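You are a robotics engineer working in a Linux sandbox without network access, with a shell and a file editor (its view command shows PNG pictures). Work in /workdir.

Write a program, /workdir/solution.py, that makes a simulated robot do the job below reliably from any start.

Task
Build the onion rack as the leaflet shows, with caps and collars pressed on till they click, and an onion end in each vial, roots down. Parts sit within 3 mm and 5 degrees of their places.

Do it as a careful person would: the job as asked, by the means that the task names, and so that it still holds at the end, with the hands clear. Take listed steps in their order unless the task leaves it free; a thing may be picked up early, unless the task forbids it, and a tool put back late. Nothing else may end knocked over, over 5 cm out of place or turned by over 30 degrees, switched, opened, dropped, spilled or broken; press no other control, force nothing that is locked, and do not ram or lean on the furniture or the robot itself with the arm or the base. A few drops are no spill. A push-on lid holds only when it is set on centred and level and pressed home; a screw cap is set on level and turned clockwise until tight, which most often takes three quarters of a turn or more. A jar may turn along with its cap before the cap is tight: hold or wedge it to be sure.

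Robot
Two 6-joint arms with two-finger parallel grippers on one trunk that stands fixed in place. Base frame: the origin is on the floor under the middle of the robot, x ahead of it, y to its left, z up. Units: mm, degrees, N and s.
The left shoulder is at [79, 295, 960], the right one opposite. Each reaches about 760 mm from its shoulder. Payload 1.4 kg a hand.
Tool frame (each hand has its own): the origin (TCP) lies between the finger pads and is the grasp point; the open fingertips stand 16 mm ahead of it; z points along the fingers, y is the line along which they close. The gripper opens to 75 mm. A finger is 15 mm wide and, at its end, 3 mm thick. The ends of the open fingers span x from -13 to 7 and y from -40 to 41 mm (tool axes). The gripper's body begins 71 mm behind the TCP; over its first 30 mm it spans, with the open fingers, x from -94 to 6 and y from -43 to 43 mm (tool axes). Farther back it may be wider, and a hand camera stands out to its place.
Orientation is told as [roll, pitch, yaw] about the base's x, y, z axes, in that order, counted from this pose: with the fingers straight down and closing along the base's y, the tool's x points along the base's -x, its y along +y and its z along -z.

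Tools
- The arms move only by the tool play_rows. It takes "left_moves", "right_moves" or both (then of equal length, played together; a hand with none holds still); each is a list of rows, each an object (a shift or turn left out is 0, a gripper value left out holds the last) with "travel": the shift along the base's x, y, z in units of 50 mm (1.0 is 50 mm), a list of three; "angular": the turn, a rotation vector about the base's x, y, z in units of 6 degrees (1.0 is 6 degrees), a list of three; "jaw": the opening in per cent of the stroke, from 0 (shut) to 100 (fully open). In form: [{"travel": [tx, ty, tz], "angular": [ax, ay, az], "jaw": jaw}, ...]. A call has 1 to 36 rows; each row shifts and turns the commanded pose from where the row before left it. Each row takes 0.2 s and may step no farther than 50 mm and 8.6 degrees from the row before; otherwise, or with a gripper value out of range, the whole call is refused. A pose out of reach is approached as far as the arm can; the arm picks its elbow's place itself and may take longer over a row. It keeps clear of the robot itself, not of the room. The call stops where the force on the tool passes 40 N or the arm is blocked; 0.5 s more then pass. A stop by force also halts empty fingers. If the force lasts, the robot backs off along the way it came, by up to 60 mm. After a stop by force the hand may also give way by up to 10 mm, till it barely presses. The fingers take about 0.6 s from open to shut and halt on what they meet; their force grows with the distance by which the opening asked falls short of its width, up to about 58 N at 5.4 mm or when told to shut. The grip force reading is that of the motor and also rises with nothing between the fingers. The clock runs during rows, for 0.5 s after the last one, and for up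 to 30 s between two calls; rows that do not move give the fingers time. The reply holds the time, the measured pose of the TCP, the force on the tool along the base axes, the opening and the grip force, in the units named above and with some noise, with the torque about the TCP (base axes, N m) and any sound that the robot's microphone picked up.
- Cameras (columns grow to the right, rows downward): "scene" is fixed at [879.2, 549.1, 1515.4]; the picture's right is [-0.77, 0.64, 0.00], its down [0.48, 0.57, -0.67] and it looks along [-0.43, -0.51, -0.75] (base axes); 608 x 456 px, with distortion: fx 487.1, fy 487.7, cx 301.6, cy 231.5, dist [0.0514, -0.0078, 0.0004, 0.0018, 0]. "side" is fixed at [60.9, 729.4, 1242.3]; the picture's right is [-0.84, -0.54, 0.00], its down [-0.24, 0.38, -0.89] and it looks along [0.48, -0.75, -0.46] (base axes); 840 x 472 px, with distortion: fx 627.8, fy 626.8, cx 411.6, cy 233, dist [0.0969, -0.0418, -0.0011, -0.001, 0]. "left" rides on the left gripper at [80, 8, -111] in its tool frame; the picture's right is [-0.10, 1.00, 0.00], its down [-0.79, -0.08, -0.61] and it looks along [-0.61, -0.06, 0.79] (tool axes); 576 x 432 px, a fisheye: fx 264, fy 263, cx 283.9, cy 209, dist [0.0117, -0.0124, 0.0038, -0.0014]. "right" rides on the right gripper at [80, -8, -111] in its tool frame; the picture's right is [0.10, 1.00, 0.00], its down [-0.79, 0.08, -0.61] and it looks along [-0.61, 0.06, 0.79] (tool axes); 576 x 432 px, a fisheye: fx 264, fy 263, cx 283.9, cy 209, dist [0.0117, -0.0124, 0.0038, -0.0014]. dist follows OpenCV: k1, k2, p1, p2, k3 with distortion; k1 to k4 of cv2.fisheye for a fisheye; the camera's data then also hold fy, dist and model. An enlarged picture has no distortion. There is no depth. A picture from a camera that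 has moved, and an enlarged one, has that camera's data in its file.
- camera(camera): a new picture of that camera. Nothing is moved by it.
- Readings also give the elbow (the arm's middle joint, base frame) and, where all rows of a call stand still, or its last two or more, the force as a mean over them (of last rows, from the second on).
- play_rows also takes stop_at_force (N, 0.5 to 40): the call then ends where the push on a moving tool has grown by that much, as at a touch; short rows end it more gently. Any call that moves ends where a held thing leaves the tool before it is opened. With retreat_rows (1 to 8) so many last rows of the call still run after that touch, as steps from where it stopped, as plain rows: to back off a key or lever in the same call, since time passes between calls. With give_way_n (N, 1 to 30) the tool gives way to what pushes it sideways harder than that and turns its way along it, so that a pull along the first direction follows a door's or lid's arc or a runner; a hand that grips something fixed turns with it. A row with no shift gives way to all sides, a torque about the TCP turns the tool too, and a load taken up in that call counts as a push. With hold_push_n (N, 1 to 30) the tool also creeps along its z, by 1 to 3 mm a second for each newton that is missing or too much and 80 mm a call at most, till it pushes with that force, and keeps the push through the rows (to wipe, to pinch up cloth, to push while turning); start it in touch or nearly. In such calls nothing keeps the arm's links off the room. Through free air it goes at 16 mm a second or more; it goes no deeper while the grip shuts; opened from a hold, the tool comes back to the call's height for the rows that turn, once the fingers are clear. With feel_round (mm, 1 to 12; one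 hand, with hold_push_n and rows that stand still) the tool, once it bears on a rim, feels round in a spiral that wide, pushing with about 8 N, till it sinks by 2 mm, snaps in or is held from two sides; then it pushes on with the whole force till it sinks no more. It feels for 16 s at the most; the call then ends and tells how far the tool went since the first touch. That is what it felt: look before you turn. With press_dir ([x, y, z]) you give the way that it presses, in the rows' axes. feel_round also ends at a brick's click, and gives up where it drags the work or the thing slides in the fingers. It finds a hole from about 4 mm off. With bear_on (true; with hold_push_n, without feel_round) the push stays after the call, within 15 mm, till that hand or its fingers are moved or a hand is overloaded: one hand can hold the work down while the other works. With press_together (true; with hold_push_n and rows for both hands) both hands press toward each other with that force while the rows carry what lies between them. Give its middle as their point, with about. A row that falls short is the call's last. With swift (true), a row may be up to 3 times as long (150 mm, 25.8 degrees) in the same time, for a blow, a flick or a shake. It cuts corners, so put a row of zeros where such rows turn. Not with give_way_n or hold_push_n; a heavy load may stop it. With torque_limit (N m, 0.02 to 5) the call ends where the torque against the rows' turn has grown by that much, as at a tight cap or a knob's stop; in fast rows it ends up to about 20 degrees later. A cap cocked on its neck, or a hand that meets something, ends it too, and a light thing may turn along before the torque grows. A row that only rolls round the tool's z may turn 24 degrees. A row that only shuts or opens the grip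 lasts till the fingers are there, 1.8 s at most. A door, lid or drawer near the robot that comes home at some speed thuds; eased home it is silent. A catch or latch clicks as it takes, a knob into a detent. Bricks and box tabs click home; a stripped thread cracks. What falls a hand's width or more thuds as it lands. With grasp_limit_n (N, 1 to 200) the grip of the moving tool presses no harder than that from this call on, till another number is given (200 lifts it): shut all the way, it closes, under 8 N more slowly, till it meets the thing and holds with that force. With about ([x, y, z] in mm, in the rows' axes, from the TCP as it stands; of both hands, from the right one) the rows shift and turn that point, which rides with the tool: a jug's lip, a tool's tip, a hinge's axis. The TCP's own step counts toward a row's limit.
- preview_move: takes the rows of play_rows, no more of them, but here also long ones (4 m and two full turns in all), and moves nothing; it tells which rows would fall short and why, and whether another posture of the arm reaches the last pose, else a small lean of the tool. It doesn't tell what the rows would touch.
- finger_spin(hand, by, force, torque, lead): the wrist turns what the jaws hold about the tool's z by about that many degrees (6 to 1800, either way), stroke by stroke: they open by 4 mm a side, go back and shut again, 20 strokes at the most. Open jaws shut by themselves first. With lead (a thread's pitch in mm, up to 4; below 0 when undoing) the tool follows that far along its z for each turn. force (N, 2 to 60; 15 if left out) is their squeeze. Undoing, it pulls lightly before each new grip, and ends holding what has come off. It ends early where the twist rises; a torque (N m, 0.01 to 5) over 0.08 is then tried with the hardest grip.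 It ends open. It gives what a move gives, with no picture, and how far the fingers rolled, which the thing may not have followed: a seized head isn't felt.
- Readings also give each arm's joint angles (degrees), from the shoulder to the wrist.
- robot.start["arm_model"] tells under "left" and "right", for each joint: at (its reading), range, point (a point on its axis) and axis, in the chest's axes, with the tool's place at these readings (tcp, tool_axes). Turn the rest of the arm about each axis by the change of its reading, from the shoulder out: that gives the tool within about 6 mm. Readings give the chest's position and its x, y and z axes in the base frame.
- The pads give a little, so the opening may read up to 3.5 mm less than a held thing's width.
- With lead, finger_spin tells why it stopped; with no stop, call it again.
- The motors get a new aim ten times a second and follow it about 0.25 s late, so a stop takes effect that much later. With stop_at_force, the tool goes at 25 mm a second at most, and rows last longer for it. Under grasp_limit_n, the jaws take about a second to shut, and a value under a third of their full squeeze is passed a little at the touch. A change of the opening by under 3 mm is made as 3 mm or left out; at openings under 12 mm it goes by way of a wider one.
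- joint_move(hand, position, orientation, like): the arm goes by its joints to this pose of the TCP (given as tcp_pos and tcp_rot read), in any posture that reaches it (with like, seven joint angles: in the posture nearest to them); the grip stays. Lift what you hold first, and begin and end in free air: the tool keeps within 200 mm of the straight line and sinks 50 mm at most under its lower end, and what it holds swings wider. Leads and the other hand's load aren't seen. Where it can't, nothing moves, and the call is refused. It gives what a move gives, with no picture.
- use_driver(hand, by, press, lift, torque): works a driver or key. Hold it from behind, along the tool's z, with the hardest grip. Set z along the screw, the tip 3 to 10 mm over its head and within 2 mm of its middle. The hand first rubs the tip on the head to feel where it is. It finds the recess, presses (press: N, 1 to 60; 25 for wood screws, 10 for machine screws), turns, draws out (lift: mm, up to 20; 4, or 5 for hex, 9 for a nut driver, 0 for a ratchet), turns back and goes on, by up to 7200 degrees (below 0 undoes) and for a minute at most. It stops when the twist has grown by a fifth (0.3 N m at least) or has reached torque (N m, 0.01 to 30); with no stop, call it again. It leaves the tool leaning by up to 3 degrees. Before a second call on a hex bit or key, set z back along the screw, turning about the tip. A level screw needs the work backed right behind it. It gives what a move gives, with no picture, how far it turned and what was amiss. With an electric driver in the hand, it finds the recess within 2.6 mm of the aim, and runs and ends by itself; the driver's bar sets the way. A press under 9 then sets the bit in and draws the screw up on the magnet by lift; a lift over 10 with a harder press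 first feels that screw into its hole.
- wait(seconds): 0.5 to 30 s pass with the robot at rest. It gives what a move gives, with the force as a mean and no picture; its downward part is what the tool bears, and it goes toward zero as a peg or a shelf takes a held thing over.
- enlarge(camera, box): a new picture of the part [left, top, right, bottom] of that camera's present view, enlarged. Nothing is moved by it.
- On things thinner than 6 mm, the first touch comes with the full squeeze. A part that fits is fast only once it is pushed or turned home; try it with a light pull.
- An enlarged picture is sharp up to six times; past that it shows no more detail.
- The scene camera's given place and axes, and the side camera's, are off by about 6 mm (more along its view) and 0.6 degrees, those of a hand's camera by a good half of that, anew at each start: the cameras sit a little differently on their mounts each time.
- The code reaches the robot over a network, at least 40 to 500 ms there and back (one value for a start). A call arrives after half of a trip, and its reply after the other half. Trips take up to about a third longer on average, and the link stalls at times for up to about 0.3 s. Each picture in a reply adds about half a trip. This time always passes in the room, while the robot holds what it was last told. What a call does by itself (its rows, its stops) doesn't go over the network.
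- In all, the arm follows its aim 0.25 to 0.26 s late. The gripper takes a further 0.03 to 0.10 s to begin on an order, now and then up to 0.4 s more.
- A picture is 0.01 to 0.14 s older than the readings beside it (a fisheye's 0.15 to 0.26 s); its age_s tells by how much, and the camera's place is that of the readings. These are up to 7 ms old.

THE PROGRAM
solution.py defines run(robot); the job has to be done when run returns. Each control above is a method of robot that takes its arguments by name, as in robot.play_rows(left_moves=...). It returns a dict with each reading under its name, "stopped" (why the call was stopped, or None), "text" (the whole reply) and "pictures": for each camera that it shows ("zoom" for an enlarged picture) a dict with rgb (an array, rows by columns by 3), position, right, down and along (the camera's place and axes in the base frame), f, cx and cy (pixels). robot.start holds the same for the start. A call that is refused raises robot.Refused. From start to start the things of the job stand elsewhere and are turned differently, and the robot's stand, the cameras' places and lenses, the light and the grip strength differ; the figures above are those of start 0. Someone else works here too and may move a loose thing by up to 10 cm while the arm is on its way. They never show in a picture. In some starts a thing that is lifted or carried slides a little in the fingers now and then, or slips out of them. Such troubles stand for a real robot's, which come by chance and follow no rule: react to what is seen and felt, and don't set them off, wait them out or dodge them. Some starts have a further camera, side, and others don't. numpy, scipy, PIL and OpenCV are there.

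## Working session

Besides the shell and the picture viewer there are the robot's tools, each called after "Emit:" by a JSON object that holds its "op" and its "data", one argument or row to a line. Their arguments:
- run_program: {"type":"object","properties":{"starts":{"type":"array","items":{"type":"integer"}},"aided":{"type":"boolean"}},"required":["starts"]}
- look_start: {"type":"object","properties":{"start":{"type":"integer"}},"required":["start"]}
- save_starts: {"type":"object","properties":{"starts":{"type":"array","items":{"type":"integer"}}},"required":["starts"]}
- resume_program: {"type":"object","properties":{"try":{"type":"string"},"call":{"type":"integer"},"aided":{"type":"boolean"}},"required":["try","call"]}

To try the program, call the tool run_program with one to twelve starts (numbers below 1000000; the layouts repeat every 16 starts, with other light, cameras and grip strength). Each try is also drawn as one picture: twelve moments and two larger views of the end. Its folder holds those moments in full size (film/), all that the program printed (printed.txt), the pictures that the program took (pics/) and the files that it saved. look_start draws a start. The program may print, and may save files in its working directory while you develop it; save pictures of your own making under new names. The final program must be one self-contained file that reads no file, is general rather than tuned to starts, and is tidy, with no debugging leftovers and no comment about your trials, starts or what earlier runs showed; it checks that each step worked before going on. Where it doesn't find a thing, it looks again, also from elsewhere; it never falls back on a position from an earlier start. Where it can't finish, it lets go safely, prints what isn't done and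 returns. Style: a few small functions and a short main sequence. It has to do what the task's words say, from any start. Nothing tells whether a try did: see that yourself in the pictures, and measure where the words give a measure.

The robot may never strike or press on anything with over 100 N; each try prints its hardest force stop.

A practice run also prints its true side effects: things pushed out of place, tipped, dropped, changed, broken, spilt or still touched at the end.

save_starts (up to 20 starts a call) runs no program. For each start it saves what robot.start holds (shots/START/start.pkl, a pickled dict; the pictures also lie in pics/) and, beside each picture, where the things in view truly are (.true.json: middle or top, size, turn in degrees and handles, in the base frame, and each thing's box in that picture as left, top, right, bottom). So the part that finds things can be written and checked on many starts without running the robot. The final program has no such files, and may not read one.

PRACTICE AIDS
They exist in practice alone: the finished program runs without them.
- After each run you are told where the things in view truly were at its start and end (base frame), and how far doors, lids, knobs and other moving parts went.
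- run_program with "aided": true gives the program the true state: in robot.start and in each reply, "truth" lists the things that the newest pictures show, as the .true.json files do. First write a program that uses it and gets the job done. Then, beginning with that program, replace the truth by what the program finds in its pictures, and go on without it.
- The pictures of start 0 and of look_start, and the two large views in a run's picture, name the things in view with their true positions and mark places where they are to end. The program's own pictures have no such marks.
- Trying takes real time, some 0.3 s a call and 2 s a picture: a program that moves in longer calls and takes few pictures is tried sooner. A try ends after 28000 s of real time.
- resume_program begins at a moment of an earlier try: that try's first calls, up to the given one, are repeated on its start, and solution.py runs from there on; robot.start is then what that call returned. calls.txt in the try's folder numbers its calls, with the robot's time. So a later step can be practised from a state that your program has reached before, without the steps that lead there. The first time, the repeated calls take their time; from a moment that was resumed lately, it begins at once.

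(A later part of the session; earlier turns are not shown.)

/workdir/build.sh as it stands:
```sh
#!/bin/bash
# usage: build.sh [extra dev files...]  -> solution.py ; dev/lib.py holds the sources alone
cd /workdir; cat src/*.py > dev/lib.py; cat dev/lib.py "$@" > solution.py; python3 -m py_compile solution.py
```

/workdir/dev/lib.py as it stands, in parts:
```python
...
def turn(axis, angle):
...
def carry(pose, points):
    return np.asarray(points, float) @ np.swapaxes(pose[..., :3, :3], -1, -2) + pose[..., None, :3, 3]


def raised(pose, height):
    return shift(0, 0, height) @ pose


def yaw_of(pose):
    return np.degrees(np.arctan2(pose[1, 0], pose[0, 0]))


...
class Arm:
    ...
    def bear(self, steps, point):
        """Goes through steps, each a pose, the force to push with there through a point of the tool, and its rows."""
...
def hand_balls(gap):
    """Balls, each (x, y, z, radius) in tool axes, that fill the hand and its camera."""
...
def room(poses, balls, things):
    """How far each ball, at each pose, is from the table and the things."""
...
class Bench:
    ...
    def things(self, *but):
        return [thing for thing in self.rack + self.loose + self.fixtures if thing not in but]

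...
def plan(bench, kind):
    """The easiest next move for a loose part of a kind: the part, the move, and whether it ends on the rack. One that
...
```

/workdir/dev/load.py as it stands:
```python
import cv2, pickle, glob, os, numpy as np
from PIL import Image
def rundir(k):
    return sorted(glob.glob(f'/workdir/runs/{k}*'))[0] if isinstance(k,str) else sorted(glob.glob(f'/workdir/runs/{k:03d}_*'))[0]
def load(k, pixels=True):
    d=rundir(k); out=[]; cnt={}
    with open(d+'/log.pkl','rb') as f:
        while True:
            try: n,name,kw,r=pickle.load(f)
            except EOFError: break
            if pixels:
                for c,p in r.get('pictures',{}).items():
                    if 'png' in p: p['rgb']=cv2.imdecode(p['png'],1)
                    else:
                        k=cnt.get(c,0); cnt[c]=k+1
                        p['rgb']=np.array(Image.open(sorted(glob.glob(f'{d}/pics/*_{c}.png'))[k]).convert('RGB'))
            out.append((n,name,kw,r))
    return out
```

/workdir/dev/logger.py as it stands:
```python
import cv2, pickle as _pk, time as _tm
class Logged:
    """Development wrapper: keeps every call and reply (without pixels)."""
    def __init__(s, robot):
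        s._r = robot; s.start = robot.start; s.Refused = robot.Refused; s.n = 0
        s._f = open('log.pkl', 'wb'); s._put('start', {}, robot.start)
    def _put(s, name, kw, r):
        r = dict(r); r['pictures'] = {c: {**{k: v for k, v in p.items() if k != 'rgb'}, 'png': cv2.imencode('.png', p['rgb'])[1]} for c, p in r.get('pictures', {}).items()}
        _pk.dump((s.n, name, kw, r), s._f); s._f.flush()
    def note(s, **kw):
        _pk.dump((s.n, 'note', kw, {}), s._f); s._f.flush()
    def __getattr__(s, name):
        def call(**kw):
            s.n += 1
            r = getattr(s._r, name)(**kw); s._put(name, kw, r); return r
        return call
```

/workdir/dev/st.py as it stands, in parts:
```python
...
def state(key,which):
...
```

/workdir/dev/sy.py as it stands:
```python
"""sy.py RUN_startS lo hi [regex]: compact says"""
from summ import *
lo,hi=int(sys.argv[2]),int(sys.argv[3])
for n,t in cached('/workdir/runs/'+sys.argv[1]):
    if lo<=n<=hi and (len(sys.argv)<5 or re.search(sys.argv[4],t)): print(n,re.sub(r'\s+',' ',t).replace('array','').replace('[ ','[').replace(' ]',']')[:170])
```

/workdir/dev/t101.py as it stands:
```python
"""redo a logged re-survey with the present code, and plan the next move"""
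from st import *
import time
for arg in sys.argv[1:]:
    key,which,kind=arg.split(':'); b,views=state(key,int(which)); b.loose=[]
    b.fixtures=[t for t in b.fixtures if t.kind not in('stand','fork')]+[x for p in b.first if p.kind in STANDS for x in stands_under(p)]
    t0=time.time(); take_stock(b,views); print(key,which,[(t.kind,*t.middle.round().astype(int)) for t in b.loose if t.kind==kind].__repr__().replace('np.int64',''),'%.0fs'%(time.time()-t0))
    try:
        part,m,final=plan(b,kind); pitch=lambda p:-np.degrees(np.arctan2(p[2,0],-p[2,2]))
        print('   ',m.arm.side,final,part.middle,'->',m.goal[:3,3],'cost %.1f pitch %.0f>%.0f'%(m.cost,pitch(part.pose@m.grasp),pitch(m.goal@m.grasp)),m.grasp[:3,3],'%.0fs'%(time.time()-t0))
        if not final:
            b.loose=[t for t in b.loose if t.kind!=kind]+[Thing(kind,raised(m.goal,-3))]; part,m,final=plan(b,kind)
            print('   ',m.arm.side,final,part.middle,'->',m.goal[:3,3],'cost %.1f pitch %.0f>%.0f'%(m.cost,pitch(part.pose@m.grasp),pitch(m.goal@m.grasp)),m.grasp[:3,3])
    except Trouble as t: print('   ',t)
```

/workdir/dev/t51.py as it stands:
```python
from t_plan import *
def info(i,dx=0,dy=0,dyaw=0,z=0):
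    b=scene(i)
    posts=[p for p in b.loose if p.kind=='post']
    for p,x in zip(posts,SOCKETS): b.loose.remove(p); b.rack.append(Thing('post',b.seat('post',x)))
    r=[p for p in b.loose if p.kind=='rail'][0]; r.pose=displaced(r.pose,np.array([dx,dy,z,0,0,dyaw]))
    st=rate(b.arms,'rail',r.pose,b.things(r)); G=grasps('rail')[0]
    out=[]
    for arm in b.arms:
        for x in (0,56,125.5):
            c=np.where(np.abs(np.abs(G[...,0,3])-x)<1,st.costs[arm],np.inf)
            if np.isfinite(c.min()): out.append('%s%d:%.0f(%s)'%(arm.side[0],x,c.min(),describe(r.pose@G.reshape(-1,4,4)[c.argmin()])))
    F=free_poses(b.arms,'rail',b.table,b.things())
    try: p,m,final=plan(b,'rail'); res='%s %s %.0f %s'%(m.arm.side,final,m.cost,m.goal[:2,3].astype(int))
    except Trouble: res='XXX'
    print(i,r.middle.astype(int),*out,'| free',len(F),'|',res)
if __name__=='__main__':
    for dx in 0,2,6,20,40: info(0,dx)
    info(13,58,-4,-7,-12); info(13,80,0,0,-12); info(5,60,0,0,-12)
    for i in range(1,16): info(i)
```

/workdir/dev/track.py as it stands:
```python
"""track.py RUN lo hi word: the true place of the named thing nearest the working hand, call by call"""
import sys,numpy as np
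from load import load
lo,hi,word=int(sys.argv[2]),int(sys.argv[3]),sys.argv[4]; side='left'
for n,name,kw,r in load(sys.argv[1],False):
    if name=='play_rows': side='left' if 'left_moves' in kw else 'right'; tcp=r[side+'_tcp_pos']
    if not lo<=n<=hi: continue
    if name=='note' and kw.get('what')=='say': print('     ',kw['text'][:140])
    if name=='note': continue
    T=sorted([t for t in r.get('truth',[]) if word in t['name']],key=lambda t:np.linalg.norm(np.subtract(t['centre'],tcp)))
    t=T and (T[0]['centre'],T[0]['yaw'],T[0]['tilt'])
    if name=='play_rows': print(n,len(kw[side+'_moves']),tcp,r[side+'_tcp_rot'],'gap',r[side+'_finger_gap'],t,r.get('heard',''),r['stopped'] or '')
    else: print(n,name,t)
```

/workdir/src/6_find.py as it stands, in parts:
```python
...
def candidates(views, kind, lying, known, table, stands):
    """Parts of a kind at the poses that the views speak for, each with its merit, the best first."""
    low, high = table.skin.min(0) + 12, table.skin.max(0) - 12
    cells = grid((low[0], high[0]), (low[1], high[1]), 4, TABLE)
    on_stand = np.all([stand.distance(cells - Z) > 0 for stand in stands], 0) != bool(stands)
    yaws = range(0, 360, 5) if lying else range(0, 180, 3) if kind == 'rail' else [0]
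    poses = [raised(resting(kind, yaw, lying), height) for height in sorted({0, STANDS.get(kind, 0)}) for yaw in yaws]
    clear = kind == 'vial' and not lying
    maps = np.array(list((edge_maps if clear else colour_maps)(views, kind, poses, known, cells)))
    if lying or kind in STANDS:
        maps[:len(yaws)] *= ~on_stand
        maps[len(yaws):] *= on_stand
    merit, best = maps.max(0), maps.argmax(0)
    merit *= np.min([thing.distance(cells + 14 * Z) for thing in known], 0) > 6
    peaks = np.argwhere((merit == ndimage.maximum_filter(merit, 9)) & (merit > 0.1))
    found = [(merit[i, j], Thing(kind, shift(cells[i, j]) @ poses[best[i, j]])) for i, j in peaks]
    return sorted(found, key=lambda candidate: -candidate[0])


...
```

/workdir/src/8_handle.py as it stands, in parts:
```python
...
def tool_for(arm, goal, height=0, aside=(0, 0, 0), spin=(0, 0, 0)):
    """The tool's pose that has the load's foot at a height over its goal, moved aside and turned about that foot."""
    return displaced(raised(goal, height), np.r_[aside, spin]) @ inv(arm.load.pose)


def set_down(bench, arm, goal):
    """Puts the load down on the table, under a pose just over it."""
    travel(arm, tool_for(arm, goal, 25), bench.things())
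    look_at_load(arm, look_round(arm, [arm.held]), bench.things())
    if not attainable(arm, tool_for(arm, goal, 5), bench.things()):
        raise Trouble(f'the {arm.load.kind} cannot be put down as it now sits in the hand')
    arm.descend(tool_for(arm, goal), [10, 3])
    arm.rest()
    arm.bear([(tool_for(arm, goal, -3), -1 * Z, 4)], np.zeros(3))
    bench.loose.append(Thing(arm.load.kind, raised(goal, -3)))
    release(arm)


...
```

```bash
cd /workdir && python3 - <<'E'
import re
p='src/6_find.py'; s=open(p).read()
old="""    merit, best = maps.max(0), maps.argmax(0)
"""
new="""    if lying and kind == 'post':  # seen from afar, a standing post may look much the same
        maps *= 0.7
    merit, best = maps.max(0), maps.argmax(0)
"""
assert old in s; open(p,'w').write(s.replace(old,new))
p='src/8_handle.py'; s=open(p).read()
old="""    arm.bear([(tool_for(arm, goal, -3), -1 * Z, 4)], np.zeros(3))
    bench.loose.append"""
new="""    for force in 1, 3, 5:  # friction in the joints may keep the hand high
        arm.bear([(tool_for(arm, goal, -3), -force * Z, 4)], np.zeros(3))
        if (arm.pose - tool_for(arm, goal, -3))[2, 3] < 2:
            break
    bench.loose.append"""
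assert old in s; open(p,'w').write(s.replace(old,new))
E
./build.sh dev/logger.py dev/hooks.py && cd dev && export OMP_NUM_THREADS=1 OPENBLAS_NUM_THREADS=1 && python3 t101.py 046_start345:1:post 046_start345:2:post 033_start135:2:post; cd .. && cp -r src old/src_t
```

```text
046_start345 1 [('post', (776), (215), (779))] 11s
    left True [776.08 214.98 779.42] -> [ 411.98 -121.4   754.  ] cost 9.8 pitch 60>60 [-10.39   0.    55.  ] 11s
046_start345 2 [('post', (778), (211), (780))] 11s
    left True [777.81 210.58 779.87] -> [ 411.1  -122.31  754.  ] cost 9.9 pitch 63>63 [-10.69   0.    54.45] 11s
033_start135 2 [('post', (457), (278), (753)), ('post', (440), (260), (780))] 10s
    left True [440.04 260.49 779.95] -> [479.55 146.64 754.  ] cost 3.5 pitch -9>-9 [-0.   -1.1  55.91] 11s
```

Emit:
{"op": "run_program", "data": {
  "starts": [348,349,350,351,352,354,355,357,360,361,362,363],
  "aided": true
}}

```text
start 348: the program ran to its end; ended at 1050 s after 474 calls; force stops 0; side effects: none; picture: runs/047_start348/film.png
truly, at the start (base frame, mm): slate base middle [506.0, -56.0, 754.0], turned -88.0 degrees; square post middle [418.0, -6.0, 780.0], turned 107.0 degrees; square post middle [502.0, 235.0, 780.0], turned -7.0 degrees; vial rail middle [622.0, -103.0, 758.0], turned -87.0 degrees; growing vial middle [350.0, 284.0, 784.0], turned -72.0 degrees; green onion end middle [454.0, -295.0, 759.0], turned -69.0 degrees; growing vial middle [387.0, 176.0, 784.0], turned -87.0 degrees; green onion end middle [469.0, -332.0, 759.0], turned -69.0 degrees; growing vial middle [472.0, 294.0, 784.0], turned -67.0 degrees; green onion end middle [484.0, -370.0, 759.0], turned -69.0 degrees; growing vial middle [495.0, 167.0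, 784.0], turned 152.0 degrees; green onion end middle [498.0, -407.0, 759.0], turned -69.0 degrees; post cap middle [558.0, 135.0, 749.0], turned 157.0 degrees; post cap middle [634.0, 118.0, 749.0], turned -161.0 degrees; vial collar middle [346.0, -30.0, 749.0], turned -88.0 degrees; vial collar middle [654.0, -374.0, 749.0], turned 135.0 degrees
truly, at the end (base frame, mm): slate base middle [506.0, -56.0, 754.0], turned -88.0 degrees; square post middle [511.0, -189.0, 794.0], turned 92.0 degrees; square post middle [500.0, 75.0, 794.0], turned 2.0 degrees; vial rail middle [506.0, -56.0, 818.0], turned -87.0 degrees; growing vial middle [509.0, -141.0, 798.0], turned -101.0 degrees; green onion end middle [504.0, -26.0, 827.0], turned -66.0 degrees; growing vial middle [507.0, -85.0, 798.0], turned -120.0 degrees; green onion end middle [500.0, 26.0, 827.0], turned -63.0 degrees; growing vial middle [504.0, -28.0, 798.0], turned -101.0 degrees; green onion end middle [505.0, -86.0, 827.0], turned -53.0 degrees; growing vial middle [502.0, 28.0, 798.0], turned 134.0 degrees; green onion end middle [508.0, -143.0, 827.0], turned -47.0 degrees; post cap middle [500.0, 75.0, 833.0], turned 119.0 degrees; post cap middle [511.0, -189.0, 833.0], turned -170.0 degrees; vial collar middle [502.0, 28.0, 845.0], turned -68.0 degrees; vial collar middle [504.0, -28.0, 845.0], turned 179.0 degrees
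The rack is built.

start 349: the program ran to its end; ended at 1312 s after 649 calls; force stops 0; side effects: none; picture: runs/047_start349/film.png
truly, at the start (base frame, mm): slate base middle [514.0, -100.0, 754.0], turned 78.0 degrees; square post middle [570.0, 195.0, 780.0], turned -35.0 degrees; square post middle [674.0, 234.0, 780.0], turned 151.0 degrees; vial rail middle [671.0, -71.0, 758.0], turned -90.0 degrees; growing vial middle [395.0, 320.0, 784.0], turned -87.0 degrees; green onion end middle [552.0, -335.0, 759.0], turned -96.0 degrees; growing vial middle [497.0, 116.0, 784.0], turned -60.0 degrees; green onion end middle [548.0, -374.0, 759.0], turned -96.0 degrees; growing vial middle [481.0, 268.0, 784.0], turned -176.0 degrees; green onion end middle [544.0, -414.0, 759.0], turned -96.0 degrees; growing vial middle [500.0, 208.0, 784.0], turned 67.0 degrees; green onion end middle [540.0, -454.0, 759.0], turned -96.0 degrees; post cap middle [650.0, 168.0, 749.0], turned -51.0 degrees; post cap middle [634.0, 115.0, 749.0], turned 92.0 degrees; vial collar middle [426.0, -460.0, 749.0], turned -14.0 degrees; vial collar middle [392.0, -235.0, 749.0], turned 102.0 degrees
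truly, at the end (base frame, mm): slate base middle [513.0, -100.0, 754.0], turned 78.0 degrees; square post middle [542.0, 29.0, 794.0], turned -12.0 degrees; square post middle [486.0, -229.0, 794.0], turned 168.0 degrees; vial rail middle [514.0, -100.0, 818.0], turned -102.0 degrees; growing vial middle [496.0, -183.0, 798.0], turned -91.0 degrees; green onion end middle [531.0, -18.0, 826.0], turned -118.0 degrees; growing vial middle [532.0, -18.0, 798.0], turned -74.0 degrees; green onion end middle [498.0, -183.0, 826.0], turned -157.0 degrees; growing vial middle [508.0, -128.0, 798.0], turned 146.0 degrees; green onion end middle [521.0, -74.0, 826.0], turned -101.0 degrees; growing vial middle [519.0, -73.0, 798.0], turned 43.0 degrees; green onion end middle [507.0, -128.0, 826.0], turned -135.0 degrees; post cap middle [486.0, -229.0, 833.0], turned -64.0 degrees; post cap middle [542.0, 29.0, 833.0], turned 78.0 degrees; vial collar middle [496.0, -183.0, 845.0], turned 25.0 degrees; vial collar middle [519.0, -73.0, 845.0], turned 130.0 degrees
Looking again: the collar is not where it was seen.
Looking again: the collar does not go into its place.
The rack is built.

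start 350: the program ran to its end; ended at 947 s after 496 calls; force stops 0; side effects: none; picture: runs/047_start350/film.png
truly, at the start (base frame, mm): slate base middle [462.0, -95.0, 754.0], turned 95.0 degrees; square post middle [527.0, 219.0, 780.0], turned -2.0 degrees; square post middle [368.0, 40.0, 780.0], turned 171.0 degrees; vial rail middle [638.0, -103.0, 758.0], turned -89.0 degrees; growing vial middle [356.0, 310.0, 784.0], turned 100.0 degrees; green onion end middle [524.0, -336.0, 759.0], turned -124.0 degrees; growing vial middle [335.0, 125.0, 784.0], turned -64.0 degrees; green onion end middle [502.0, -369.0, 759.0], turned -124.0 degrees; growing vial middle [385.0, 247.0, 784.0], turned -82.0 degrees; green onion end middle [480.0, -402.0, 759.0], turned -124.0 degrees; growing vial middle [497.0, 124.0, 784.0], turned -168.0 degrees; green onion end middle [457.0, -436.0, 759.0], turned -124.0 degrees; post cap middle [544.0, 115.0, 749.0], turned 90.0 degrees; post cap middle [635.0, 148.0, 749.0], turned 133.0 degrees; vial collar middle [349.0, -241.0, 749.0], turned 19.0 degrees; vial collar middle [325.0, -486.0, 749.0], turned 158.0 degrees
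truly, at the end (base frame, mm): slate base middle [462.0, -95.0, 754.0], turned 95.0 degrees; square post middle [450.0, 36.0, 794.0], turned 5.0 degrees; square post middle [475.0, -226.0, 794.0], turned 95.0 degrees; vial rail middle [462.0, -95.0, 818.0], turned -85.0 degrees; growing vial middle [470.0, -179.0, 798.0], turned 30.0 degrees; green onion end middle [470.0, -177.0, 826.0], turned -29.0 degrees; growing vial middle [464.0, -122.0, 798.0], turned -97.0 degrees; green onion end middle [464.0, -121.0, 826.0], turned -127.0 degrees; growing vial middle [460.0, -67.0, 798.0], turned -128.0 degrees; green onion end middle [459.0, -65.0, 826.0], turned -125.0 degrees; growing vial middle [454.0, -11.0, 798.0], turned 174.0 degrees; green onion end middle [453.0, -12.0, 826.0], turned -100.0 degrees; post cap middle [475.0, -226.0, 833.0], turned 36.0 degrees; post cap middle [450.0, 36.0, 833.0], turned 118.0 degrees; vial collar middle [464.0, -122.0, 845.0], turned 48.0 degrees; vial collar middle [470.0, -179.0, 845.0], turned -160.0 degrees
The rack is built.

start 351: the program ran to its end; ended at 1009 s after 484 calls; force stops 0; side effects: none; picture: runs/047_start351/film.png
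truly, at the start (base frame, mm): slate base middle [449.0, -111.0, 754.0], turned 77.0 degrees; square post middle [351.0, 92.0, 780.0], turned 55.0 degrees; square post middle [615.0, 200.0, 780.0], turned 76.0 degrees; vial rail middle [625.0, -96.0, 758.0], turned -92.0 degrees; growing vial middle [360.0, 248.0, 784.0], turned 162.0 degrees; green onion end middle [541.0, -391.0, 759.0], turned -79.0 degrees; growing vial middle [393.0, 183.0, 784.0], turned -104.0 degrees; green onion end middle [549.0, -430.0, 759.0], turned -79.0 degrees; growing vial middle [516.0, 233.0, 784.0], turned -60.0 degrees; green onion end middle [557.0, -469.0, 759.0], turned -79.0 degrees; growing vial middle [464.0, 146.0, 784.0], turned -70.0 degrees; green onion end middle [565.0, -509.0, 759.0], turned -79.0 degrees; post cap middle [630.0, 108.0, 749.0], turned 34.0 degrees; post cap middle [560.0, 70.0, 749.0], turned 113.0 degrees; vial collar middle [419.0, -535.0, 749.0], turned 55.0 degrees; vial collar middle [365.0, -369.0, 749.0], turned -68.0 degrees
truly, at the end (base frame, mm): slate base middle [449.0, -111.0, 754.0], turned 77.0 degrees; square post middle [419.0, -239.0, 794.0], turned -13.0 degrees; square post middle [479.0, 18.0, 794.0], turned 77.0 degrees; vial rail middle [449.0, -110.0, 818.0], turned -103.0 degrees; growing vial middle [430.0, -192.0, 798.0], turned 144.0 degrees; green onion end middle [468.0, -26.0, 827.0], turned -98.0 degrees; growing vial middle [443.0, -138.0, 798.0], turned -138.0 degrees; green onion end middle [453.0, -85.0, 827.0], turned -98.0 degrees; growing vial middle [468.0, -29.0, 798.0], turned -91.0 degrees; green onion end middle [443.0, -140.0, 826.0], turned -99.0 degrees; growing vial middle [455.0, -83.0,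 798.0], turned -104.0 degrees; green onion end middle [429.0, -190.0, 826.0], turned -149.0 degrees; post cap middle [419.0, -239.0, 833.0], turned 10.0 degrees; post cap middle [479.0, 18.0, 833.0], turned 91.0 degrees; vial collar middle [443.0, -138.0, 845.0], turned 112.0 degrees; vial collar middle [430.0, -192.0, 845.0], turned -33.0 degrees
The rack is built.

start 352: the program ran to its end; ended at 941 s after 472 calls; force stops 0; side effects: none; picture: runs/047_start352/film.png
truly, at the start (base frame, mm): slate base middle [530.0, -42.0, 754.0], turned -85.0 degrees; square post middle [412.0, 254.0, 780.0], turned -178.0 degrees; square post middle [413.0, -72.0, 780.0], turned -63.0 degrees; vial rail middle [686.0, 40.0, 758.0], turned -96.0 degrees; growing vial middle [402.0, 308.0, 784.0], turned -152.0 degrees; green onion end middle [566.0, -311.0, 759.0], turned -66.0 degrees; growing vial middle [415.0, 102.0, 784.0], turned -112.0 degrees; green onion end middle [583.0, -347.0, 759.0], turned -66.0 degrees; growing vial middle [594.0, 347.0, 784.0], turned -93.0 degrees; green onion end middle [599.0, -383.0, 759.0], turned -66.0 degrees; growing vial middle [523.0, 196.0, 784.0], turned 36.0 degrees; green onion end middle [616.0, -420.0, 759.0], turned -66.0 degrees; post cap middle [508.0, 300.0, 749.0], turned -124.0 degrees; post cap middle [772.0, 238.0, 749.0], turned -21.0 degrees; vial collar middle [419.0, -3.0, 749.0], turned -123.0 degrees; vial collar middle [429.0, -215.0, 749.0], turned -176.0 degrees
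truly, at the end (base frame, mm): slate base middle [530.0, -42.0, 754.0], turned -85.0 degrees; square post middle [519.0, 89.0, 794.0], turned -85.0 degrees; square post middle [541.0, -174.0, 794.0], turned -85.0 degrees; vial rail middle [530.0, -43.0, 818.0], turned -85.0 degrees; growing vial middle [537.0, -127.0, 798.0], turned 156.0 degrees; green onion end middle [523.0, 41.0, 826.0], turned -68.0 degrees; growing vial middle [533.0, -71.0, 798.0], turned -141.0 degrees; green onion end middle [527.0, -14.0, 826.0], turned -76.0 degrees; growing vial middle [528.0, -15.0, 798.0], turned -133.0 degrees; green onion end middle [532.0, -71.0, 826.0], turned -99.0 degrees; growing vial middle [523.0, 41.0, 798.0], turned 10.0 degrees; green onion end middle [537.0, -127.0, 826.0], turned -100.0 degrees; post cap middle [519.0, 89.0, 833.0], turned -168.0 degrees; post cap middle [541.0, -174.0, 833.0], turned -66.0 degrees; vial collar middle [523.0, 41.0, 845.0], turned -108.0 degrees; vial collar middle [533.0, -71.0, 845.0], turned -151.0 degrees
The rack is built.

start 354: the program ran to its end; ended at 1196 s after 557 calls; force stops 0; side effects: none; picture: runs/047_start354/film.png
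truly, at the start (base frame, mm): slate base middle [457.0, -144.0, 754.0], turned 85.0 degrees; square post middle [415.0, 171.0, 780.0], turned -16.0 degrees; square post middle [657.0, 204.0, 780.0], turned 155.0 degrees; vial rail middle [574.0, -146.0, 758.0], turned -96.0 degrees; growing vial middle [377.0, 249.0, 784.0], turned 163.0 degrees; green onion end middle [553.0, -363.0, 759.0], turned -75.0 degrees; growing vial middle [486.0, 166.0, 784.0], turned -72.0 degrees; green onion end middle [564.0, -402.0, 759.0], turned -75.0 degrees; growing vial middle [525.0, 241.0, 784.0], turned -104.0 degrees; green onion end middle [574.0, -441.0, 759.0], turned -75.0 degrees; growing vial middle [399.0, 74.0, 784.0], turned -79.0 degrees; green onion end middle [584.0, -479.0, 759.0], turned -75.0 degrees; post cap middle [660.0, 130.0, 749.0], turned 124.0 degrees; post cap middle [556.0, 64.0, 749.0], turned -47.0 degrees; vial collar middle [335.0, -198.0, 749.0], turned -135.0 degrees; vial collar middle [307.0, -380.0, 749.0], turned 105.0 degrees
truly, at the end (base frame, mm): slate base middle [457.0, -144.0, 754.0], turned 85.0 degrees; square post middle [469.0, -13.0, 794.0], turned -6.0 degrees; square post middle [445.0, -276.0, 794.0], turned 85.0 degrees; vial rail middle [457.0, -144.0, 818.0], turned -95.0 degrees; growing vial middle [449.0, -228.0, 798.0], turned 136.0 degrees; green onion end middle [465.0, -61.0, 826.0], turned -92.0 degrees; growing vial middle [460.0, -117.0, 798.0], turned -98.0 degrees; green onion end middle [459.0, -116.0, 826.0], turned -101.0 degrees; growing vial middle [465.0, -61.0, 798.0], turned -147.0 degrees; green onion end middle [454.0, -173.0, 826.0], turned -13.0 degrees; growing vial middle [455.0,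 -172.0, 798.0], turned -113.0 degrees; green onion end middle [450.0, -228.0, 826.0], turned -141.0 degrees; post cap middle [445.0, -276.0, 833.0], turned 70.0 degrees; post cap middle [469.0, -13.0, 833.0], turned -53.0 degrees; vial collar middle [465.0, -61.0, 845.0], turned -122.0 degrees; vial collar middle [455.0, -172.0, 845.0], turned 163.0 degrees
Looking again: the onion is not in the hand as it was gripped.
The rack is built.

start 355: the program ran to its end; ended at 1607 s after 653 calls; force stops 1, the hardest at 41 N; side effects: none; picture: runs/047_start355/film.png
truly, at the start (base frame, mm): slate base middle [483.0, -128.0, 754.0], turned -92.0 degrees; square post middle [401.0, -80.0, 780.0], turned 170.0 degrees; square post middle [650.0, 217.0, 780.0], turned 99.0 degrees; vial rail middle [611.0, -86.0, 758.0], turned 94.0 degrees; growing vial middle [351.0, 276.0, 784.0], turned -133.0 degrees; green onion end middle [588.0, -384.0, 759.0], turned -91.0 degrees; growing vial middle [355.0, 56.0, 784.0], turned -64.0 degrees; green onion end middle [587.0, -424.0, 759.0], turned -91.0 degrees; growing vial middle [390.0, 163.0, 784.0], turned 159.0 degrees; green onion end middle [586.0, -464.0, 759.0], turned -91.0 degrees; growing vial middle [452.0, 159.0, 784.0], turned 176.0 degrees; green onion end middle [585.0, -504.0, 759.0], turned -91.0 degrees; post cap middle [523.0, 117.0, 749.0], turned 87.0 degrees; post cap middle [707.0, 156.0, 749.0], turned 95.0 degrees; vial collar middle [474.0, -534.0, 749.0], turned -103.0 degrees; vial collar middle [461.0, -407.0, 749.0], turned -41.0 degrees
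truly, at the end (base frame, mm): slate base middle [483.0, -128.0, 754.0], turned -92.0 degrees; square post middle [479.0, -259.0, 794.0], turned 179.0 degrees; square post middle [488.0, 4.0, 794.0], turned 88.0 degrees; vial rail middle [483.0, -127.0, 818.0], turned 88.0 degrees; growing vial middle [481.0, -212.0, 798.0], turned 174.0 degrees; green onion end middle [481.0, -154.0, 827.0], turned -146.0 degrees; growing vial middle [483.0, -156.0, 798.0], turned -95.0 degrees; green onion end middle [483.0, -99.0, 826.0], turned -146.0 degrees; growing vial middle [485.0, -99.0, 798.0], turned 140.0 degrees; green onion end middle [484.0, -43.0, 826.0], turned -150.0 degrees; growing vial middle [486.0, -43.0, 798.0], turned 155.0 degrees; green onion end middle [482.0, -213.0, 826.0], turned -144.0 degrees; post cap middle [479.0, -259.0, 833.0], turned 6.0 degrees; post cap middle [488.0, 4.0, 833.0], turned 72.0 degrees; vial collar middle [483.0, -156.0, 845.0], turned -54.0 degrees; vial collar middle [486.0, -43.0, 845.0], turned 8.0 degrees
Looking again: the cap is not where it was seen.
Looking again: the fingers do not get down round the cap.
The rack is built.

start 357: the program ran to its end; ended at 1099 s after 538 calls; force stops 0; side effects: none; picture: runs/047_start357/film.png
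truly, at the start (base frame, mm): slate base middle [553.0, -55.0, 754.0], turned -96.0 degrees; square post middle [365.0, 12.0, 780.0], turned -158.0 degrees; square post middle [401.0, 169.0, 780.0], turned -149.0 degrees; vial rail middle [669.0, -17.0, 758.0], turned -86.0 degrees; growing vial middle [433.0, 358.0, 784.0], turned -54.0 degrees; green onion end middle [588.0, -259.0, 759.0], turned -90.0 degrees; growing vial middle [457.0, 268.0, 784.0], turned -100.0 degrees; green onion end middle [588.0, -299.0, 759.0], turned -90.0 degrees; growing vial middle [530.0, 283.0, 784.0], turned -86.0 degrees; green onion end middle [588.0, -339.0, 759.0], turned -90.0 degrees; growing vial middle [624.0, 252.0, 784.0], turned 49.0 degrees; green onion end middle [588.0, -379.0, 759.0], turned -90.0 degrees; post cap middle [550.0, 173.0, 749.0], turned -147.0 degrees; post cap middle [616.0, 178.0, 749.0], turned -44.0 degrees; vial collar middle [443.0, -176.0, 749.0], turned -137.0 degrees; vial collar middle [629.0, -486.0, 749.0], turned -112.0 degrees
truly, at the end (base frame, mm): slate base middle [553.0, -55.0, 754.0], turned -96.0 degrees; square post middle [539.0, -186.0, 794.0], turned 174.0 degrees; square post middle [568.0, 76.0, 794.0], turned -96.0 degrees; vial rail middle [553.0, -55.0, 818.0], turned -96.0 degrees; growing vial middle [544.0, -139.0, 798.0], turned -72.0 degrees; green onion end middle [546.0, -138.0, 826.0], turned -81.0 degrees; growing vial middle [551.0, -83.0, 798.0], turned -123.0 degrees; green onion end middle [560.0, 29.0, 826.0], turned -65.0 degrees; growing vial middle [562.0, 29.0, 798.0], turned -121.0 degrees; green onion end middle [556.0, -27.0, 827.0], turned -83.0 degrees; growing vial middle [557.0, -27.0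, 798.0], turned 24.0 degrees; green onion end middle [548.0, -84.0, 827.0], turned -82.0 degrees; post cap middle [568.0, 76.0, 833.0], turned -163.0 degrees; post cap middle [539.0, -186.0, 833.0], turned -79.0 degrees; vial collar middle [557.0, -27.0, 845.0], turned -112.0 degrees; vial collar middle [562.0, 29.0, 845.0], turned -30.0 degrees
The rack is built.

start 360: the program ran to its end; ended at 1124 s after 541 calls; force stops 0; side effects: none; picture: runs/047_start360/film.png
truly, at the start (base frame, mm): slate base middle [515.0, -61.0, 754.0], turned -89.0 degrees; square post middle [428.0, 24.0, 780.0], turned -13.0 degrees; square post middle [401.0, 107.0, 780.0], turned -15.0 degrees; vial rail middle [617.0, -98.0, 758.0], turned -91.0 degrees; growing vial middle [351.0, 302.0, 784.0], turned 76.0 degrees; green onion end middle [580.0, -302.0, 759.0], turned -90.0 degrees; growing vial middle [339.0, 146.0, 784.0], turned -111.0 degrees; green onion end middle [581.0, -342.0, 759.0], turned -90.0 degrees; growing vial middle [555.0, 261.0, 784.0], turned 97.0 degrees; green onion end middle [581.0, -382.0, 759.0], turned -90.0 degrees; growing vial middle [438.0, 207.0, 784.0], turned 148.0 degrees; green onion end middle [582.0, -422.0, 759.0], turned -90.0 degrees; post cap middle [531.0, 169.0, 749.0], turned -61.0 degrees; post cap middle [592.0, 107.0, 749.0], turned 100.0 degrees; vial collar middle [428.0, -108.0, 749.0], turned 73.0 degrees; vial collar middle [423.0, -204.0, 749.0], turned 104.0 degrees
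truly, at the end (base frame, mm): slate base middle [515.0, -61.0, 754.0], turned -89.0 degrees; square post middle [517.0, -193.0, 794.0], turned -88.0 degrees; square post middle [513.0, 71.0, 794.0], turned 1.0 degrees; vial rail middle [514.0, -61.0, 818.0], turned -89.0 degrees; growing vial middle [516.0, -145.0, 798.0], turned 50.0 degrees; green onion end middle [514.0, 22.0, 826.0], turned -69.0 degrees; growing vial middle [515.0, -90.0, 798.0], turned -136.0 degrees; green onion end middle [515.0, -34.0, 826.0], turned -69.0 degrees; growing vial middle [514.0, 23.0, 798.0], turned 63.0 degrees; green onion end middle [516.0, -146.0, 826.0], turned -148.0 degrees; growing vial middle [515.0, -33.0, 798.0], turned 118.0 degrees; green onion end middle [516.0, -89.0, 826.0], turned -136.0 degrees; post cap middle [513.0, 71.0, 833.0], turned -80.0 degrees; post cap middle [517.0, -193.0, 833.0], turned 112.0 degrees; vial collar middle [514.0, 23.0, 845.0], turned 104.0 degrees; vial collar middle [516.0, -145.0, 845.0], turned 116.0 degrees
The rack is built.

start 361: the program ran to its end; ended at 1229 s after 589 calls; force stops 0; side effects: none; picture: runs/047_start361/film.png
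truly, at the start (base frame, mm): slate base middle [410.0, 12.0, 754.0], turned -89.0 degrees; square post middle [782.0, 214.0, 780.0], turned 64.0 degrees; square post middle [545.0, 228.0, 780.0], turned -36.0 degrees; vial rail middle [565.0, 34.0, 758.0], turned -87.0 degrees; growing vial middle [287.0, 384.0, 784.0], turned -91.0 degrees; green onion end middle [459.0, -205.0, 759.0], turned -72.0 degrees; growing vial middle [301.0, 250.0, 784.0], turned 63.0 degrees; green onion end middle [472.0, -243.0, 759.0], turned -72.0 degrees; growing vial middle [437.0, 373.0, 784.0], turned -23.0 degrees; green onion end middle [484.0, -281.0, 759.0], turned -72.0 degrees; growing vial middle [415.0, 297.0, 784.0], turned -151.0 degrees; green onion end middle [497.0, -319.0, 759.0], turned -72.0 degrees; post cap middle [496.0, 178.0, 749.0], turned -68.0 degrees; post cap middle [638.0, 257.0, 749.0], turned -152.0 degrees; vial collar middle [528.0, -408.0, 749.0], turned 177.0 degrees; vial collar middle [312.0, 81.0, 749.0], turned -81.0 degrees
truly, at the end (base frame, mm): slate base middle [410.0, 12.0, 754.0], turned -89.0 degrees; square post middle [413.0, -120.0, 794.0], turned 1.0 degrees; square post middle [407.0, 144.0, 794.0], turned 1.0 degrees; vial rail middle [410.0, 11.0, 818.0], turned -89.0 degrees; growing vial middle [412.0, -72.0, 798.0], turned -162.0 degrees; green onion end middle [408.0, 97.0, 826.0], turned -64.0 degrees; growing vial middle [411.0, -16.0, 798.0], turned 35.0 degrees; green onion end middle [411.0, 40.0, 826.0], turned -77.0 degrees; growing vial middle [410.0, 40.0, 798.0], turned -75.0 degrees; green onion end middle [413.0, -16.0, 826.0], turned -32.0 degrees; growing vial middle [409.0, 96.0, 798.0], turned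 171.0 degrees; green onion end middle [411.0, -73.0, 826.0], turned -15.0 degrees; post cap middle [407.0, 144.0, 833.0], turned -96.0 degrees; post cap middle [413.0, -120.0, 833.0], turned 169.0 degrees; vial collar middle [412.0, -72.0, 845.0], turned -140.0 degrees; vial collar middle [411.0, -16.0, 845.0], turned -119.0 degrees
Looking again: the cap is not where it was seen.
Looking again: the onion does not go into its place.
The rack is built.

start 362: the program ran to its end; ended at 975 s after 475 calls; force stops 0; side effects: none; picture: runs/047_start362/film.png
truly, at the start (base frame, mm): slate base middle [451.0, -95.0, 754.0], turned -83.0 degrees; square post middle [292.0, 75.0, 780.0], turned 53.0 degrees; square post middle [559.0, 318.0, 780.0], turned -117.0 degrees; vial rail middle [567.0, -69.0, 758.0], turned -88.0 degrees; growing vial middle [306.0, 292.0, 784.0], turned -32.0 degrees; green onion end middle [433.0, -353.0, 759.0], turned -83.0 degrees; growing vial middle [348.0, 100.0, 784.0], turned -55.0 degrees; green onion end middle [438.0, -392.0, 759.0], turned -83.0 degrees; growing vial middle [519.0, 263.0, 784.0], turned 27.0 degrees; green onion end middle [444.0, -432.0, 759.0], turned -83.0 degrees; growing vial middle [429.0, 157.0, 784.0], turned -22.0 degrees; green onion end middle [449.0, -472.0, 759.0], turned -83.0 degrees; post cap middle [467.0, 104.0, 749.0], turned -8.0 degrees; post cap middle [597.0, 206.0, 749.0], turned 153.0 degrees; vial collar middle [319.0, -383.0, 749.0], turned -90.0 degrees; vial collar middle [272.0, -44.0, 749.0], turned -106.0 degrees
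truly, at the end (base frame, mm): slate base middle [451.0, -95.0, 754.0], turned -83.0 degrees; square post middle [468.0, -226.0, 794.0], turned 7.0 degrees; square post middle [435.0, 36.0, 794.0], turned -82.0 degrees; vial rail middle [451.0, -96.0, 818.0], turned -83.0 degrees; growing vial middle [461.0, -178.0, 798.0], turned -68.0 degrees; green onion end middle [443.0, -11.0, 826.0], turned -29.0 degrees; growing vial middle [455.0, -123.0, 798.0], turned -89.0 degrees; green onion end middle [450.0, -67.0, 826.0], turned -104.0 degrees; growing vial middle [448.0, -67.0, 798.0], turned -6.0 degrees; green onion end middle [455.0, -122.0, 826.0], turned -119.0 degrees; growing vial middle [441.0, -11.0, 798.0], turned -38.0 degrees; green onion end middle [462.0, -178.0, 826.0], turned -34.0 degrees; post cap middle [468.0, -226.0, 833.0], turned -110.0 degrees; post cap middle [435.0, 36.0, 833.0], turned 132.0 degrees; vial collar middle [455.0, -123.0, 845.0], turned -32.0 degrees; vial collar middle [441.0, -11.0, 845.0], turned -88.0 degrees
The rack is built.

start 363: the program ran to its end; ended at 1081 s after 459 calls; force stops 0; side effects: none; picture: runs/047_start363/film.png
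truly, at the start (base frame, mm): slate base middle [396.0, 55.0, 754.0], turned 108.0 degrees; square post middle [552.0, 11.0, 780.0], turned 16.0 degrees; square post middle [610.0, 358.0, 780.0], turned 147.0 degrees; vial rail middle [617.0, -30.0, 758.0], turned -90.0 degrees; growing vial middle [328.0, 341.0, 784.0], turned 146.0 degrees; green onion end middle [477.0, -223.0, 759.0], turned -100.0 degrees; growing vial middle [406.0, 276.0, 784.0], turned -113.0 degrees; green onion end middle [470.0, -262.0, 759.0], turned -100.0 degrees; growing vial middle [483.0, 363.0, 784.0], turned -64.0 degrees; green onion end middle [464.0, -302.0, 759.0], turned -100.0 degrees; growing vial middle [530.0, 220.0, 784.0], turned -88.0 degrees; green onion end middle [457.0, -341.0, 759.0], turned -100.0 degrees; post cap middle [604.0, 251.0, 749.0], turned -119.0 degrees; post cap middle [537.0, 164.0, 749.0], turned 100.0 degrees; vial collar middle [340.0, -289.0, 749.0], turned -154.0 degrees; vial collar middle [431.0, -456.0, 749.0], turned 166.0 degrees
truly, at the end (base frame, mm): slate base middle [396.0, 55.0, 754.0], turned 108.0 degrees; square post middle [437.0, -71.0, 794.0], turned 18.0 degrees; square post middle [356.0, 180.0, 794.0], turned -162.0 degrees; vial rail middle [396.0, 54.0, 818.0], turned -72.0 degrees; growing vial middle [388.0, 81.0, 798.0], turned 103.0 degrees; green onion end middle [422.0, -26.0, 827.0], turned -119.0 degrees; growing vial middle [370.0, 135.0, 798.0], turned -150.0 degrees; green onion end middle [405.0, 28.0, 826.0], turned -101.0 degrees; growing vial middle [406.0, 28.0, 798.0], turned -105.0 degrees; green onion end middle [388.0, 82.0, 826.0], turned -85.0 degrees; growing vial middle [422.0, -25.0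, 798.0], turned -118.0 degrees; green onion end middle [371.0, 137.0, 827.0], turned -48.0 degrees; post cap middle [437.0, -71.0, 833.0], turned -160.0 degrees; post cap middle [356.0, 180.0, 833.0], turned 128.0 degrees; vial collar middle [405.0, 28.0, 845.0], turned -99.0 degrees; vial collar middle [388.0, 81.0, 845.0], turned -138.0 degrees
The rack is built.
```

```bash
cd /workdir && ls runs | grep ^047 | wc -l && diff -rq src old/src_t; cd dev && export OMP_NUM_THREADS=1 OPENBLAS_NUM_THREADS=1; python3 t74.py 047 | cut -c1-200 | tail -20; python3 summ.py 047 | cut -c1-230
```

```text
12
square post 24 off [0.7  1.46 1.67] tilt [(0, 24)]
vial rail 12 off [1. 1. 1.] tilt [(0, 12)]
growing vial 48 off [0.76 1.15 1.54] tilt [(0, 48)]
green onion end 48 off [1.62 2.69 3.64] tilt [(0, 44), (1, 4)]
post cap 24 off [0.7  1.46 1.67] tilt [(0, 24)]
vial collar 24 off [0.75 1.06 1.24] tilt [(0, 24)]
{'name': 'vial collar', 'centre': [388.0, 81.0, 845.0], 'size': [34.0, 34.0, 19.0], 'yaw': -138.0, 'tilt': 0, 'foot_top_z': [835.0, 854.0]}
== tart348
103 rail r p27>27 pk.88 g28 s.82/.82(-0,-1,-1;2) E!15.6 s.79/.83(-1,0,-1;1) E S ok.83
238 vial r p45>45 pk.76 g30 s.72/.57(0,-2,-1;6) E S !ok.86
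== tart349
291 collar r p30>30 !293:the_collar_is_not_where_it_was_see
323 collar r p18>18 pk.76 g32 s.69/.79(-1,-1,-1;7) E!7.6 s.70/.76(-0,-1,-1;9) E P
353 collar r p45>45 pk.78 g32 s.83/.73(-16,-60,-28;1) E!7.4 s.82/.78(-18,-56,-27;0) E!7.4 s.80/.77(-15,-60,-27;0) E!7.8 s.81/.71(-18,-56,-30;0) E!7.7 s.78/.77(-17,-57,-28;0) E!7.6 !406:the_collar_does_not_go_into_its_pl down()
== tart350
== tart351
314 collar l p30>30 pk.75 g32 s.79/.66(-32,-104,-24;0) E!7.6 s.80/.63(-31,-107,-21;0) E P
== tart352
143 cap l p55>55 pk.79 g22 s.98/.64(0,-2,-1;1) E!9.3 s.98/.67(-0,0,1;0) E P
== tart354
392 onion r p0>90 pk.54 g9 !403:the_onion_is_not_in_the_hand_as_it s.39/.39(-1,-3,-9;2) down(-6,3,0;91)
== tart355
125 cap l p21>21 !128:the_cap_is_not_where_it_was_seen
157 cap l p48>48 pk.80 g22 s.88/.62(3,-1,-0;0) E!9.5 s.94/.63(2,-1,-1;1) E!8.2 s.95/.56(-2,1,0;1) E!9.5 s.91/.59(4,-1,-1;0) E!10.6 s.96/.55(2,-1,-1;0) E P
215 cap r p42>42 !223:stopped_in_row_6_(right_hand):_the !225:the_fingers_do_not_get_down_round_
255 cap r p51>51 pk.76 g22 s.93/.59(1,1,0;0) E!10.4 s.93/.60(2,-0,-1;0) E P
== tart357
309 collar r p42>42 pk.80 g33 s.82/.75(-1,-0,-1;8) E!7.0 s.85/.69(-1,0,-0;8) E P
== tart360
252 collar r p21>21 pk.73 g32 s.69/.70(-2,-1,0;8) E!6.2 s.71/.70(-2,-2,0;9) E P
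== tart361
125 cap l p15>15 !127:the_cap_is_not_where_it_was_seen
303 collar r p18>18 pk.71 g32 s.72/.73(-1,-1,0;8) E!6.6 s.70/.74(-1,-2,2;8) E P
420 onion r p-9>81 pk.86 g10 s.49/.64(4,-1,-3;12) E!97.5 !439:the_onion_does_not_go_into_its_pla down(-2,-0,1;91)
== tart362
289 collar l p18>18 pk.79 g32 s.74/.73(0,1,0;9) E!6.0 s.74/.69(-0,1,-0;10) E P
== tart363
62 post r p27>27 pk.84 g25 s.82/.94(-1,0,-1;8) E!13.6 s.80/.96(-1,0,-1;8) E S ok.84
156 cap l p9>9 pk.91 g22 s.92/.61(-0,1,3;4) E!7.4 s.91/.57(0,0,3;3) E P
```

```bash
cd /workdir/dev && export OMP_NUM_THREADS=1 OPENBLAS_NUM_THREADS=1; python3 track.py 047_start355 215 226 cap | cut -c1-250; python3 sy.py 047_start355 120 260 "PLAN|STOCK|picked" | cut -c1-200; python3 fits.py 047_start355:219,221 2 0.9
```

```text
215 8 [491.6, 8.5, 869.4] [-0.5, -50.7, -34.2] gap 40.3 ([488.0, 4.0, 833.0], 72.0, 0)  
      PLAN cap right final [472 122 748] -> [ 481 -258  823] cost 6.5 pitch 42>42 hold [-1.4 -7.9 22.9] t=343 cpu 1
216 21 [273.6, 374.5, 998.7] [-2.0, 1.4, -0.6] gap 40.3 ([470.0, 122.0, 749.0], 88.0, 0)  
217 27 [469.5, 112.9, 814.2] [0.7, -43.9, 80.4] gap 39.9 ([470.0, 122.0, 749.0], 88.0, 0)  
218 enlarge ([470.0, 122.0, 749.0], 88.0, 0)
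219 7 [470.6, 113.8, 800.2] [0.8, -42.2, 78.5] gap 39.9 ([470.0, 122.0, 749.0], 88.0, 0)  
220 enlarge ([470.0, 122.0, 749.0], 88.0, 0)
221 7 [470.0, 115.2, 797.5] [0.7, -42.0, 78.7] gap 39.9 ([470.0, 122.0, 749.0], 88.0, 0)  
222 8 [471.4, 115.1, 792.4] [-0.3, -41.0, 78.7] gap 39.9 ([470.0, 122.0, 749.0], 88.0, 0)  
223 7 [470.9, 103.2, 792.0] [-0.2, -37.9, 76.7] gap 39.9 ([470.0, 122.0, 749.0], 88.0, 0)  stopped in row 6 (right hand): the force on the tool passed its limit at 41 N (the readings are from after the stop); the commanded pose is now the measured on
224 7 [476.3, 112.8, 795.5] [-0.6, -41.4, 77.8] gap 39.9 ([470.0, 122.0, 749.0], 88.0, 0)  
225 14 [478.8, 118.6, 827.7] [-0.2, -43.5, 78.2] gap 39.9 ([470.0, 122.0, 749.0], 88.0, 0)  
      TROUBLE the fingers do not get down round the cap
226 27 [254.2, -367.1, 1005.4] [1.2, -0.9, 1.1] gap 39.9 ([488.0, 5.0, 833.0], 72.0, 0)  
125 PLAN cap left final [526 118 748] -> [491 3 824] cost 2.4 pitch 21>21 hold [-2.2 1.8 20.5] t=214 cpu 1
157 STOCK 8s base [485.8 -126.1 754.] [0.78, 0.79, 0.76, 0.79] rack 4 cap[711, 158] cap[472, 122] collar[467, -407] collar[356, -177] collar[345, -349] collar[479, -534] onio
157 PLAN cap left final [711 158 748] -> [489 5 824] cost 4.4 pitch 48>48 hold [-5.9 1. 18.4] t=311 cpu 1
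166  picked: moved [-1.9 -0.3 -2.1] share 0.80 gap 22.4 load [-1.2 0. 0.9] true (([-3.5, 1.5, 1.4]), 1)
215 PLAN cap right final [472 122 748] -> [481 -258 823] cost 6.5 pitch 42>42 hold [-1.4 -7.9 22.9] t=343 cpu 1
255 STOCK 7s base [486.3 -127.7 754.] [0.78, 0.78, 0.8, 0.83] rack 5 cap[472, 122] collar[467, -407] collar[356, -178] collar[479, -533] collar[345, -349] onion[593, -463] on
255 PLAN cap right final [472 122 748] -> [482 -259 824] cost 8.1 pitch 51>51 hold [-4.7 -8.1 21.6] t=542 cpu 1Traceback (most recent call last):
  File "/workdir/dev/fits.py", line 38, in <module>
    mont(ims,'/tmp/m1.png',int(a[0]) if a else 4,float(a[1]) if len(a)>1 else .8)
    ~~~~^^^^^^^^^^^^^^^^^^^^^^^^^^^^^^^^^^^^^^^^^^^^^^^^^^^^^^^^^^^^^^^^^^^^^^^^^
  File "/workdir/mont.py", line 6, in mont
    w=max(i.width for i in ims);h=max(i.height for i in ims)
ValueError: max() iterable argument is empty
```

```bash
cd /workdir/dev && export OMP_NUM_THREADS=1 OPENBLAS_NUM_THREADS=1; cat > t107.py <<'E'
from st import *
b,views=state('047_start355',2)
part,m,final=plan(b,'cap'); pitch=lambda p:-np.degrees(np.arctan2(p[2,0],-p[2,2]))
pose=part.pose@m.grasp; print(m.arm.side,final,'cost %.1f pitch %.0f heading %.0f'%(m.cost,pitch(pose),yaw_of(pose@turn('y',180))),pose[:3,3].round())
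B=hand_balls(40)
for h in 0,10,20,30,45:
    p=raised(pose,h); r=[(room(p,B,[t]).min(),t.kind,room(p,B,[t]).argmin()) for t in b.things(part)]; d,k,i=min(r)
    print(h,'%.1f'%d,k,B[i],carry(p,B[i:i+1,:3]).round())
E
python3 t107.py; python3 fits.py 047_start355:218,220 2 0.9
```

```text
right True cost 6.8 pitch 45 heading 80 [471. 114. 762.]
0 2.8 base [  88.  -10. -120.   14.] [[455. -33. 785.]]
10 5.5 rail [  88.  -10. -120.   14.] [[455. -33. 795.]]
20 -2.4 rail [  88.  -10. -120.   14.] [[455. -33. 805.]]
30 -4.9 rail [  88.  -10. -120.   14.] [[455. -33. 815.]]
45 -3.2 rail [  88.  -10. -120.   14.] [[455. -33. 830.]]
```

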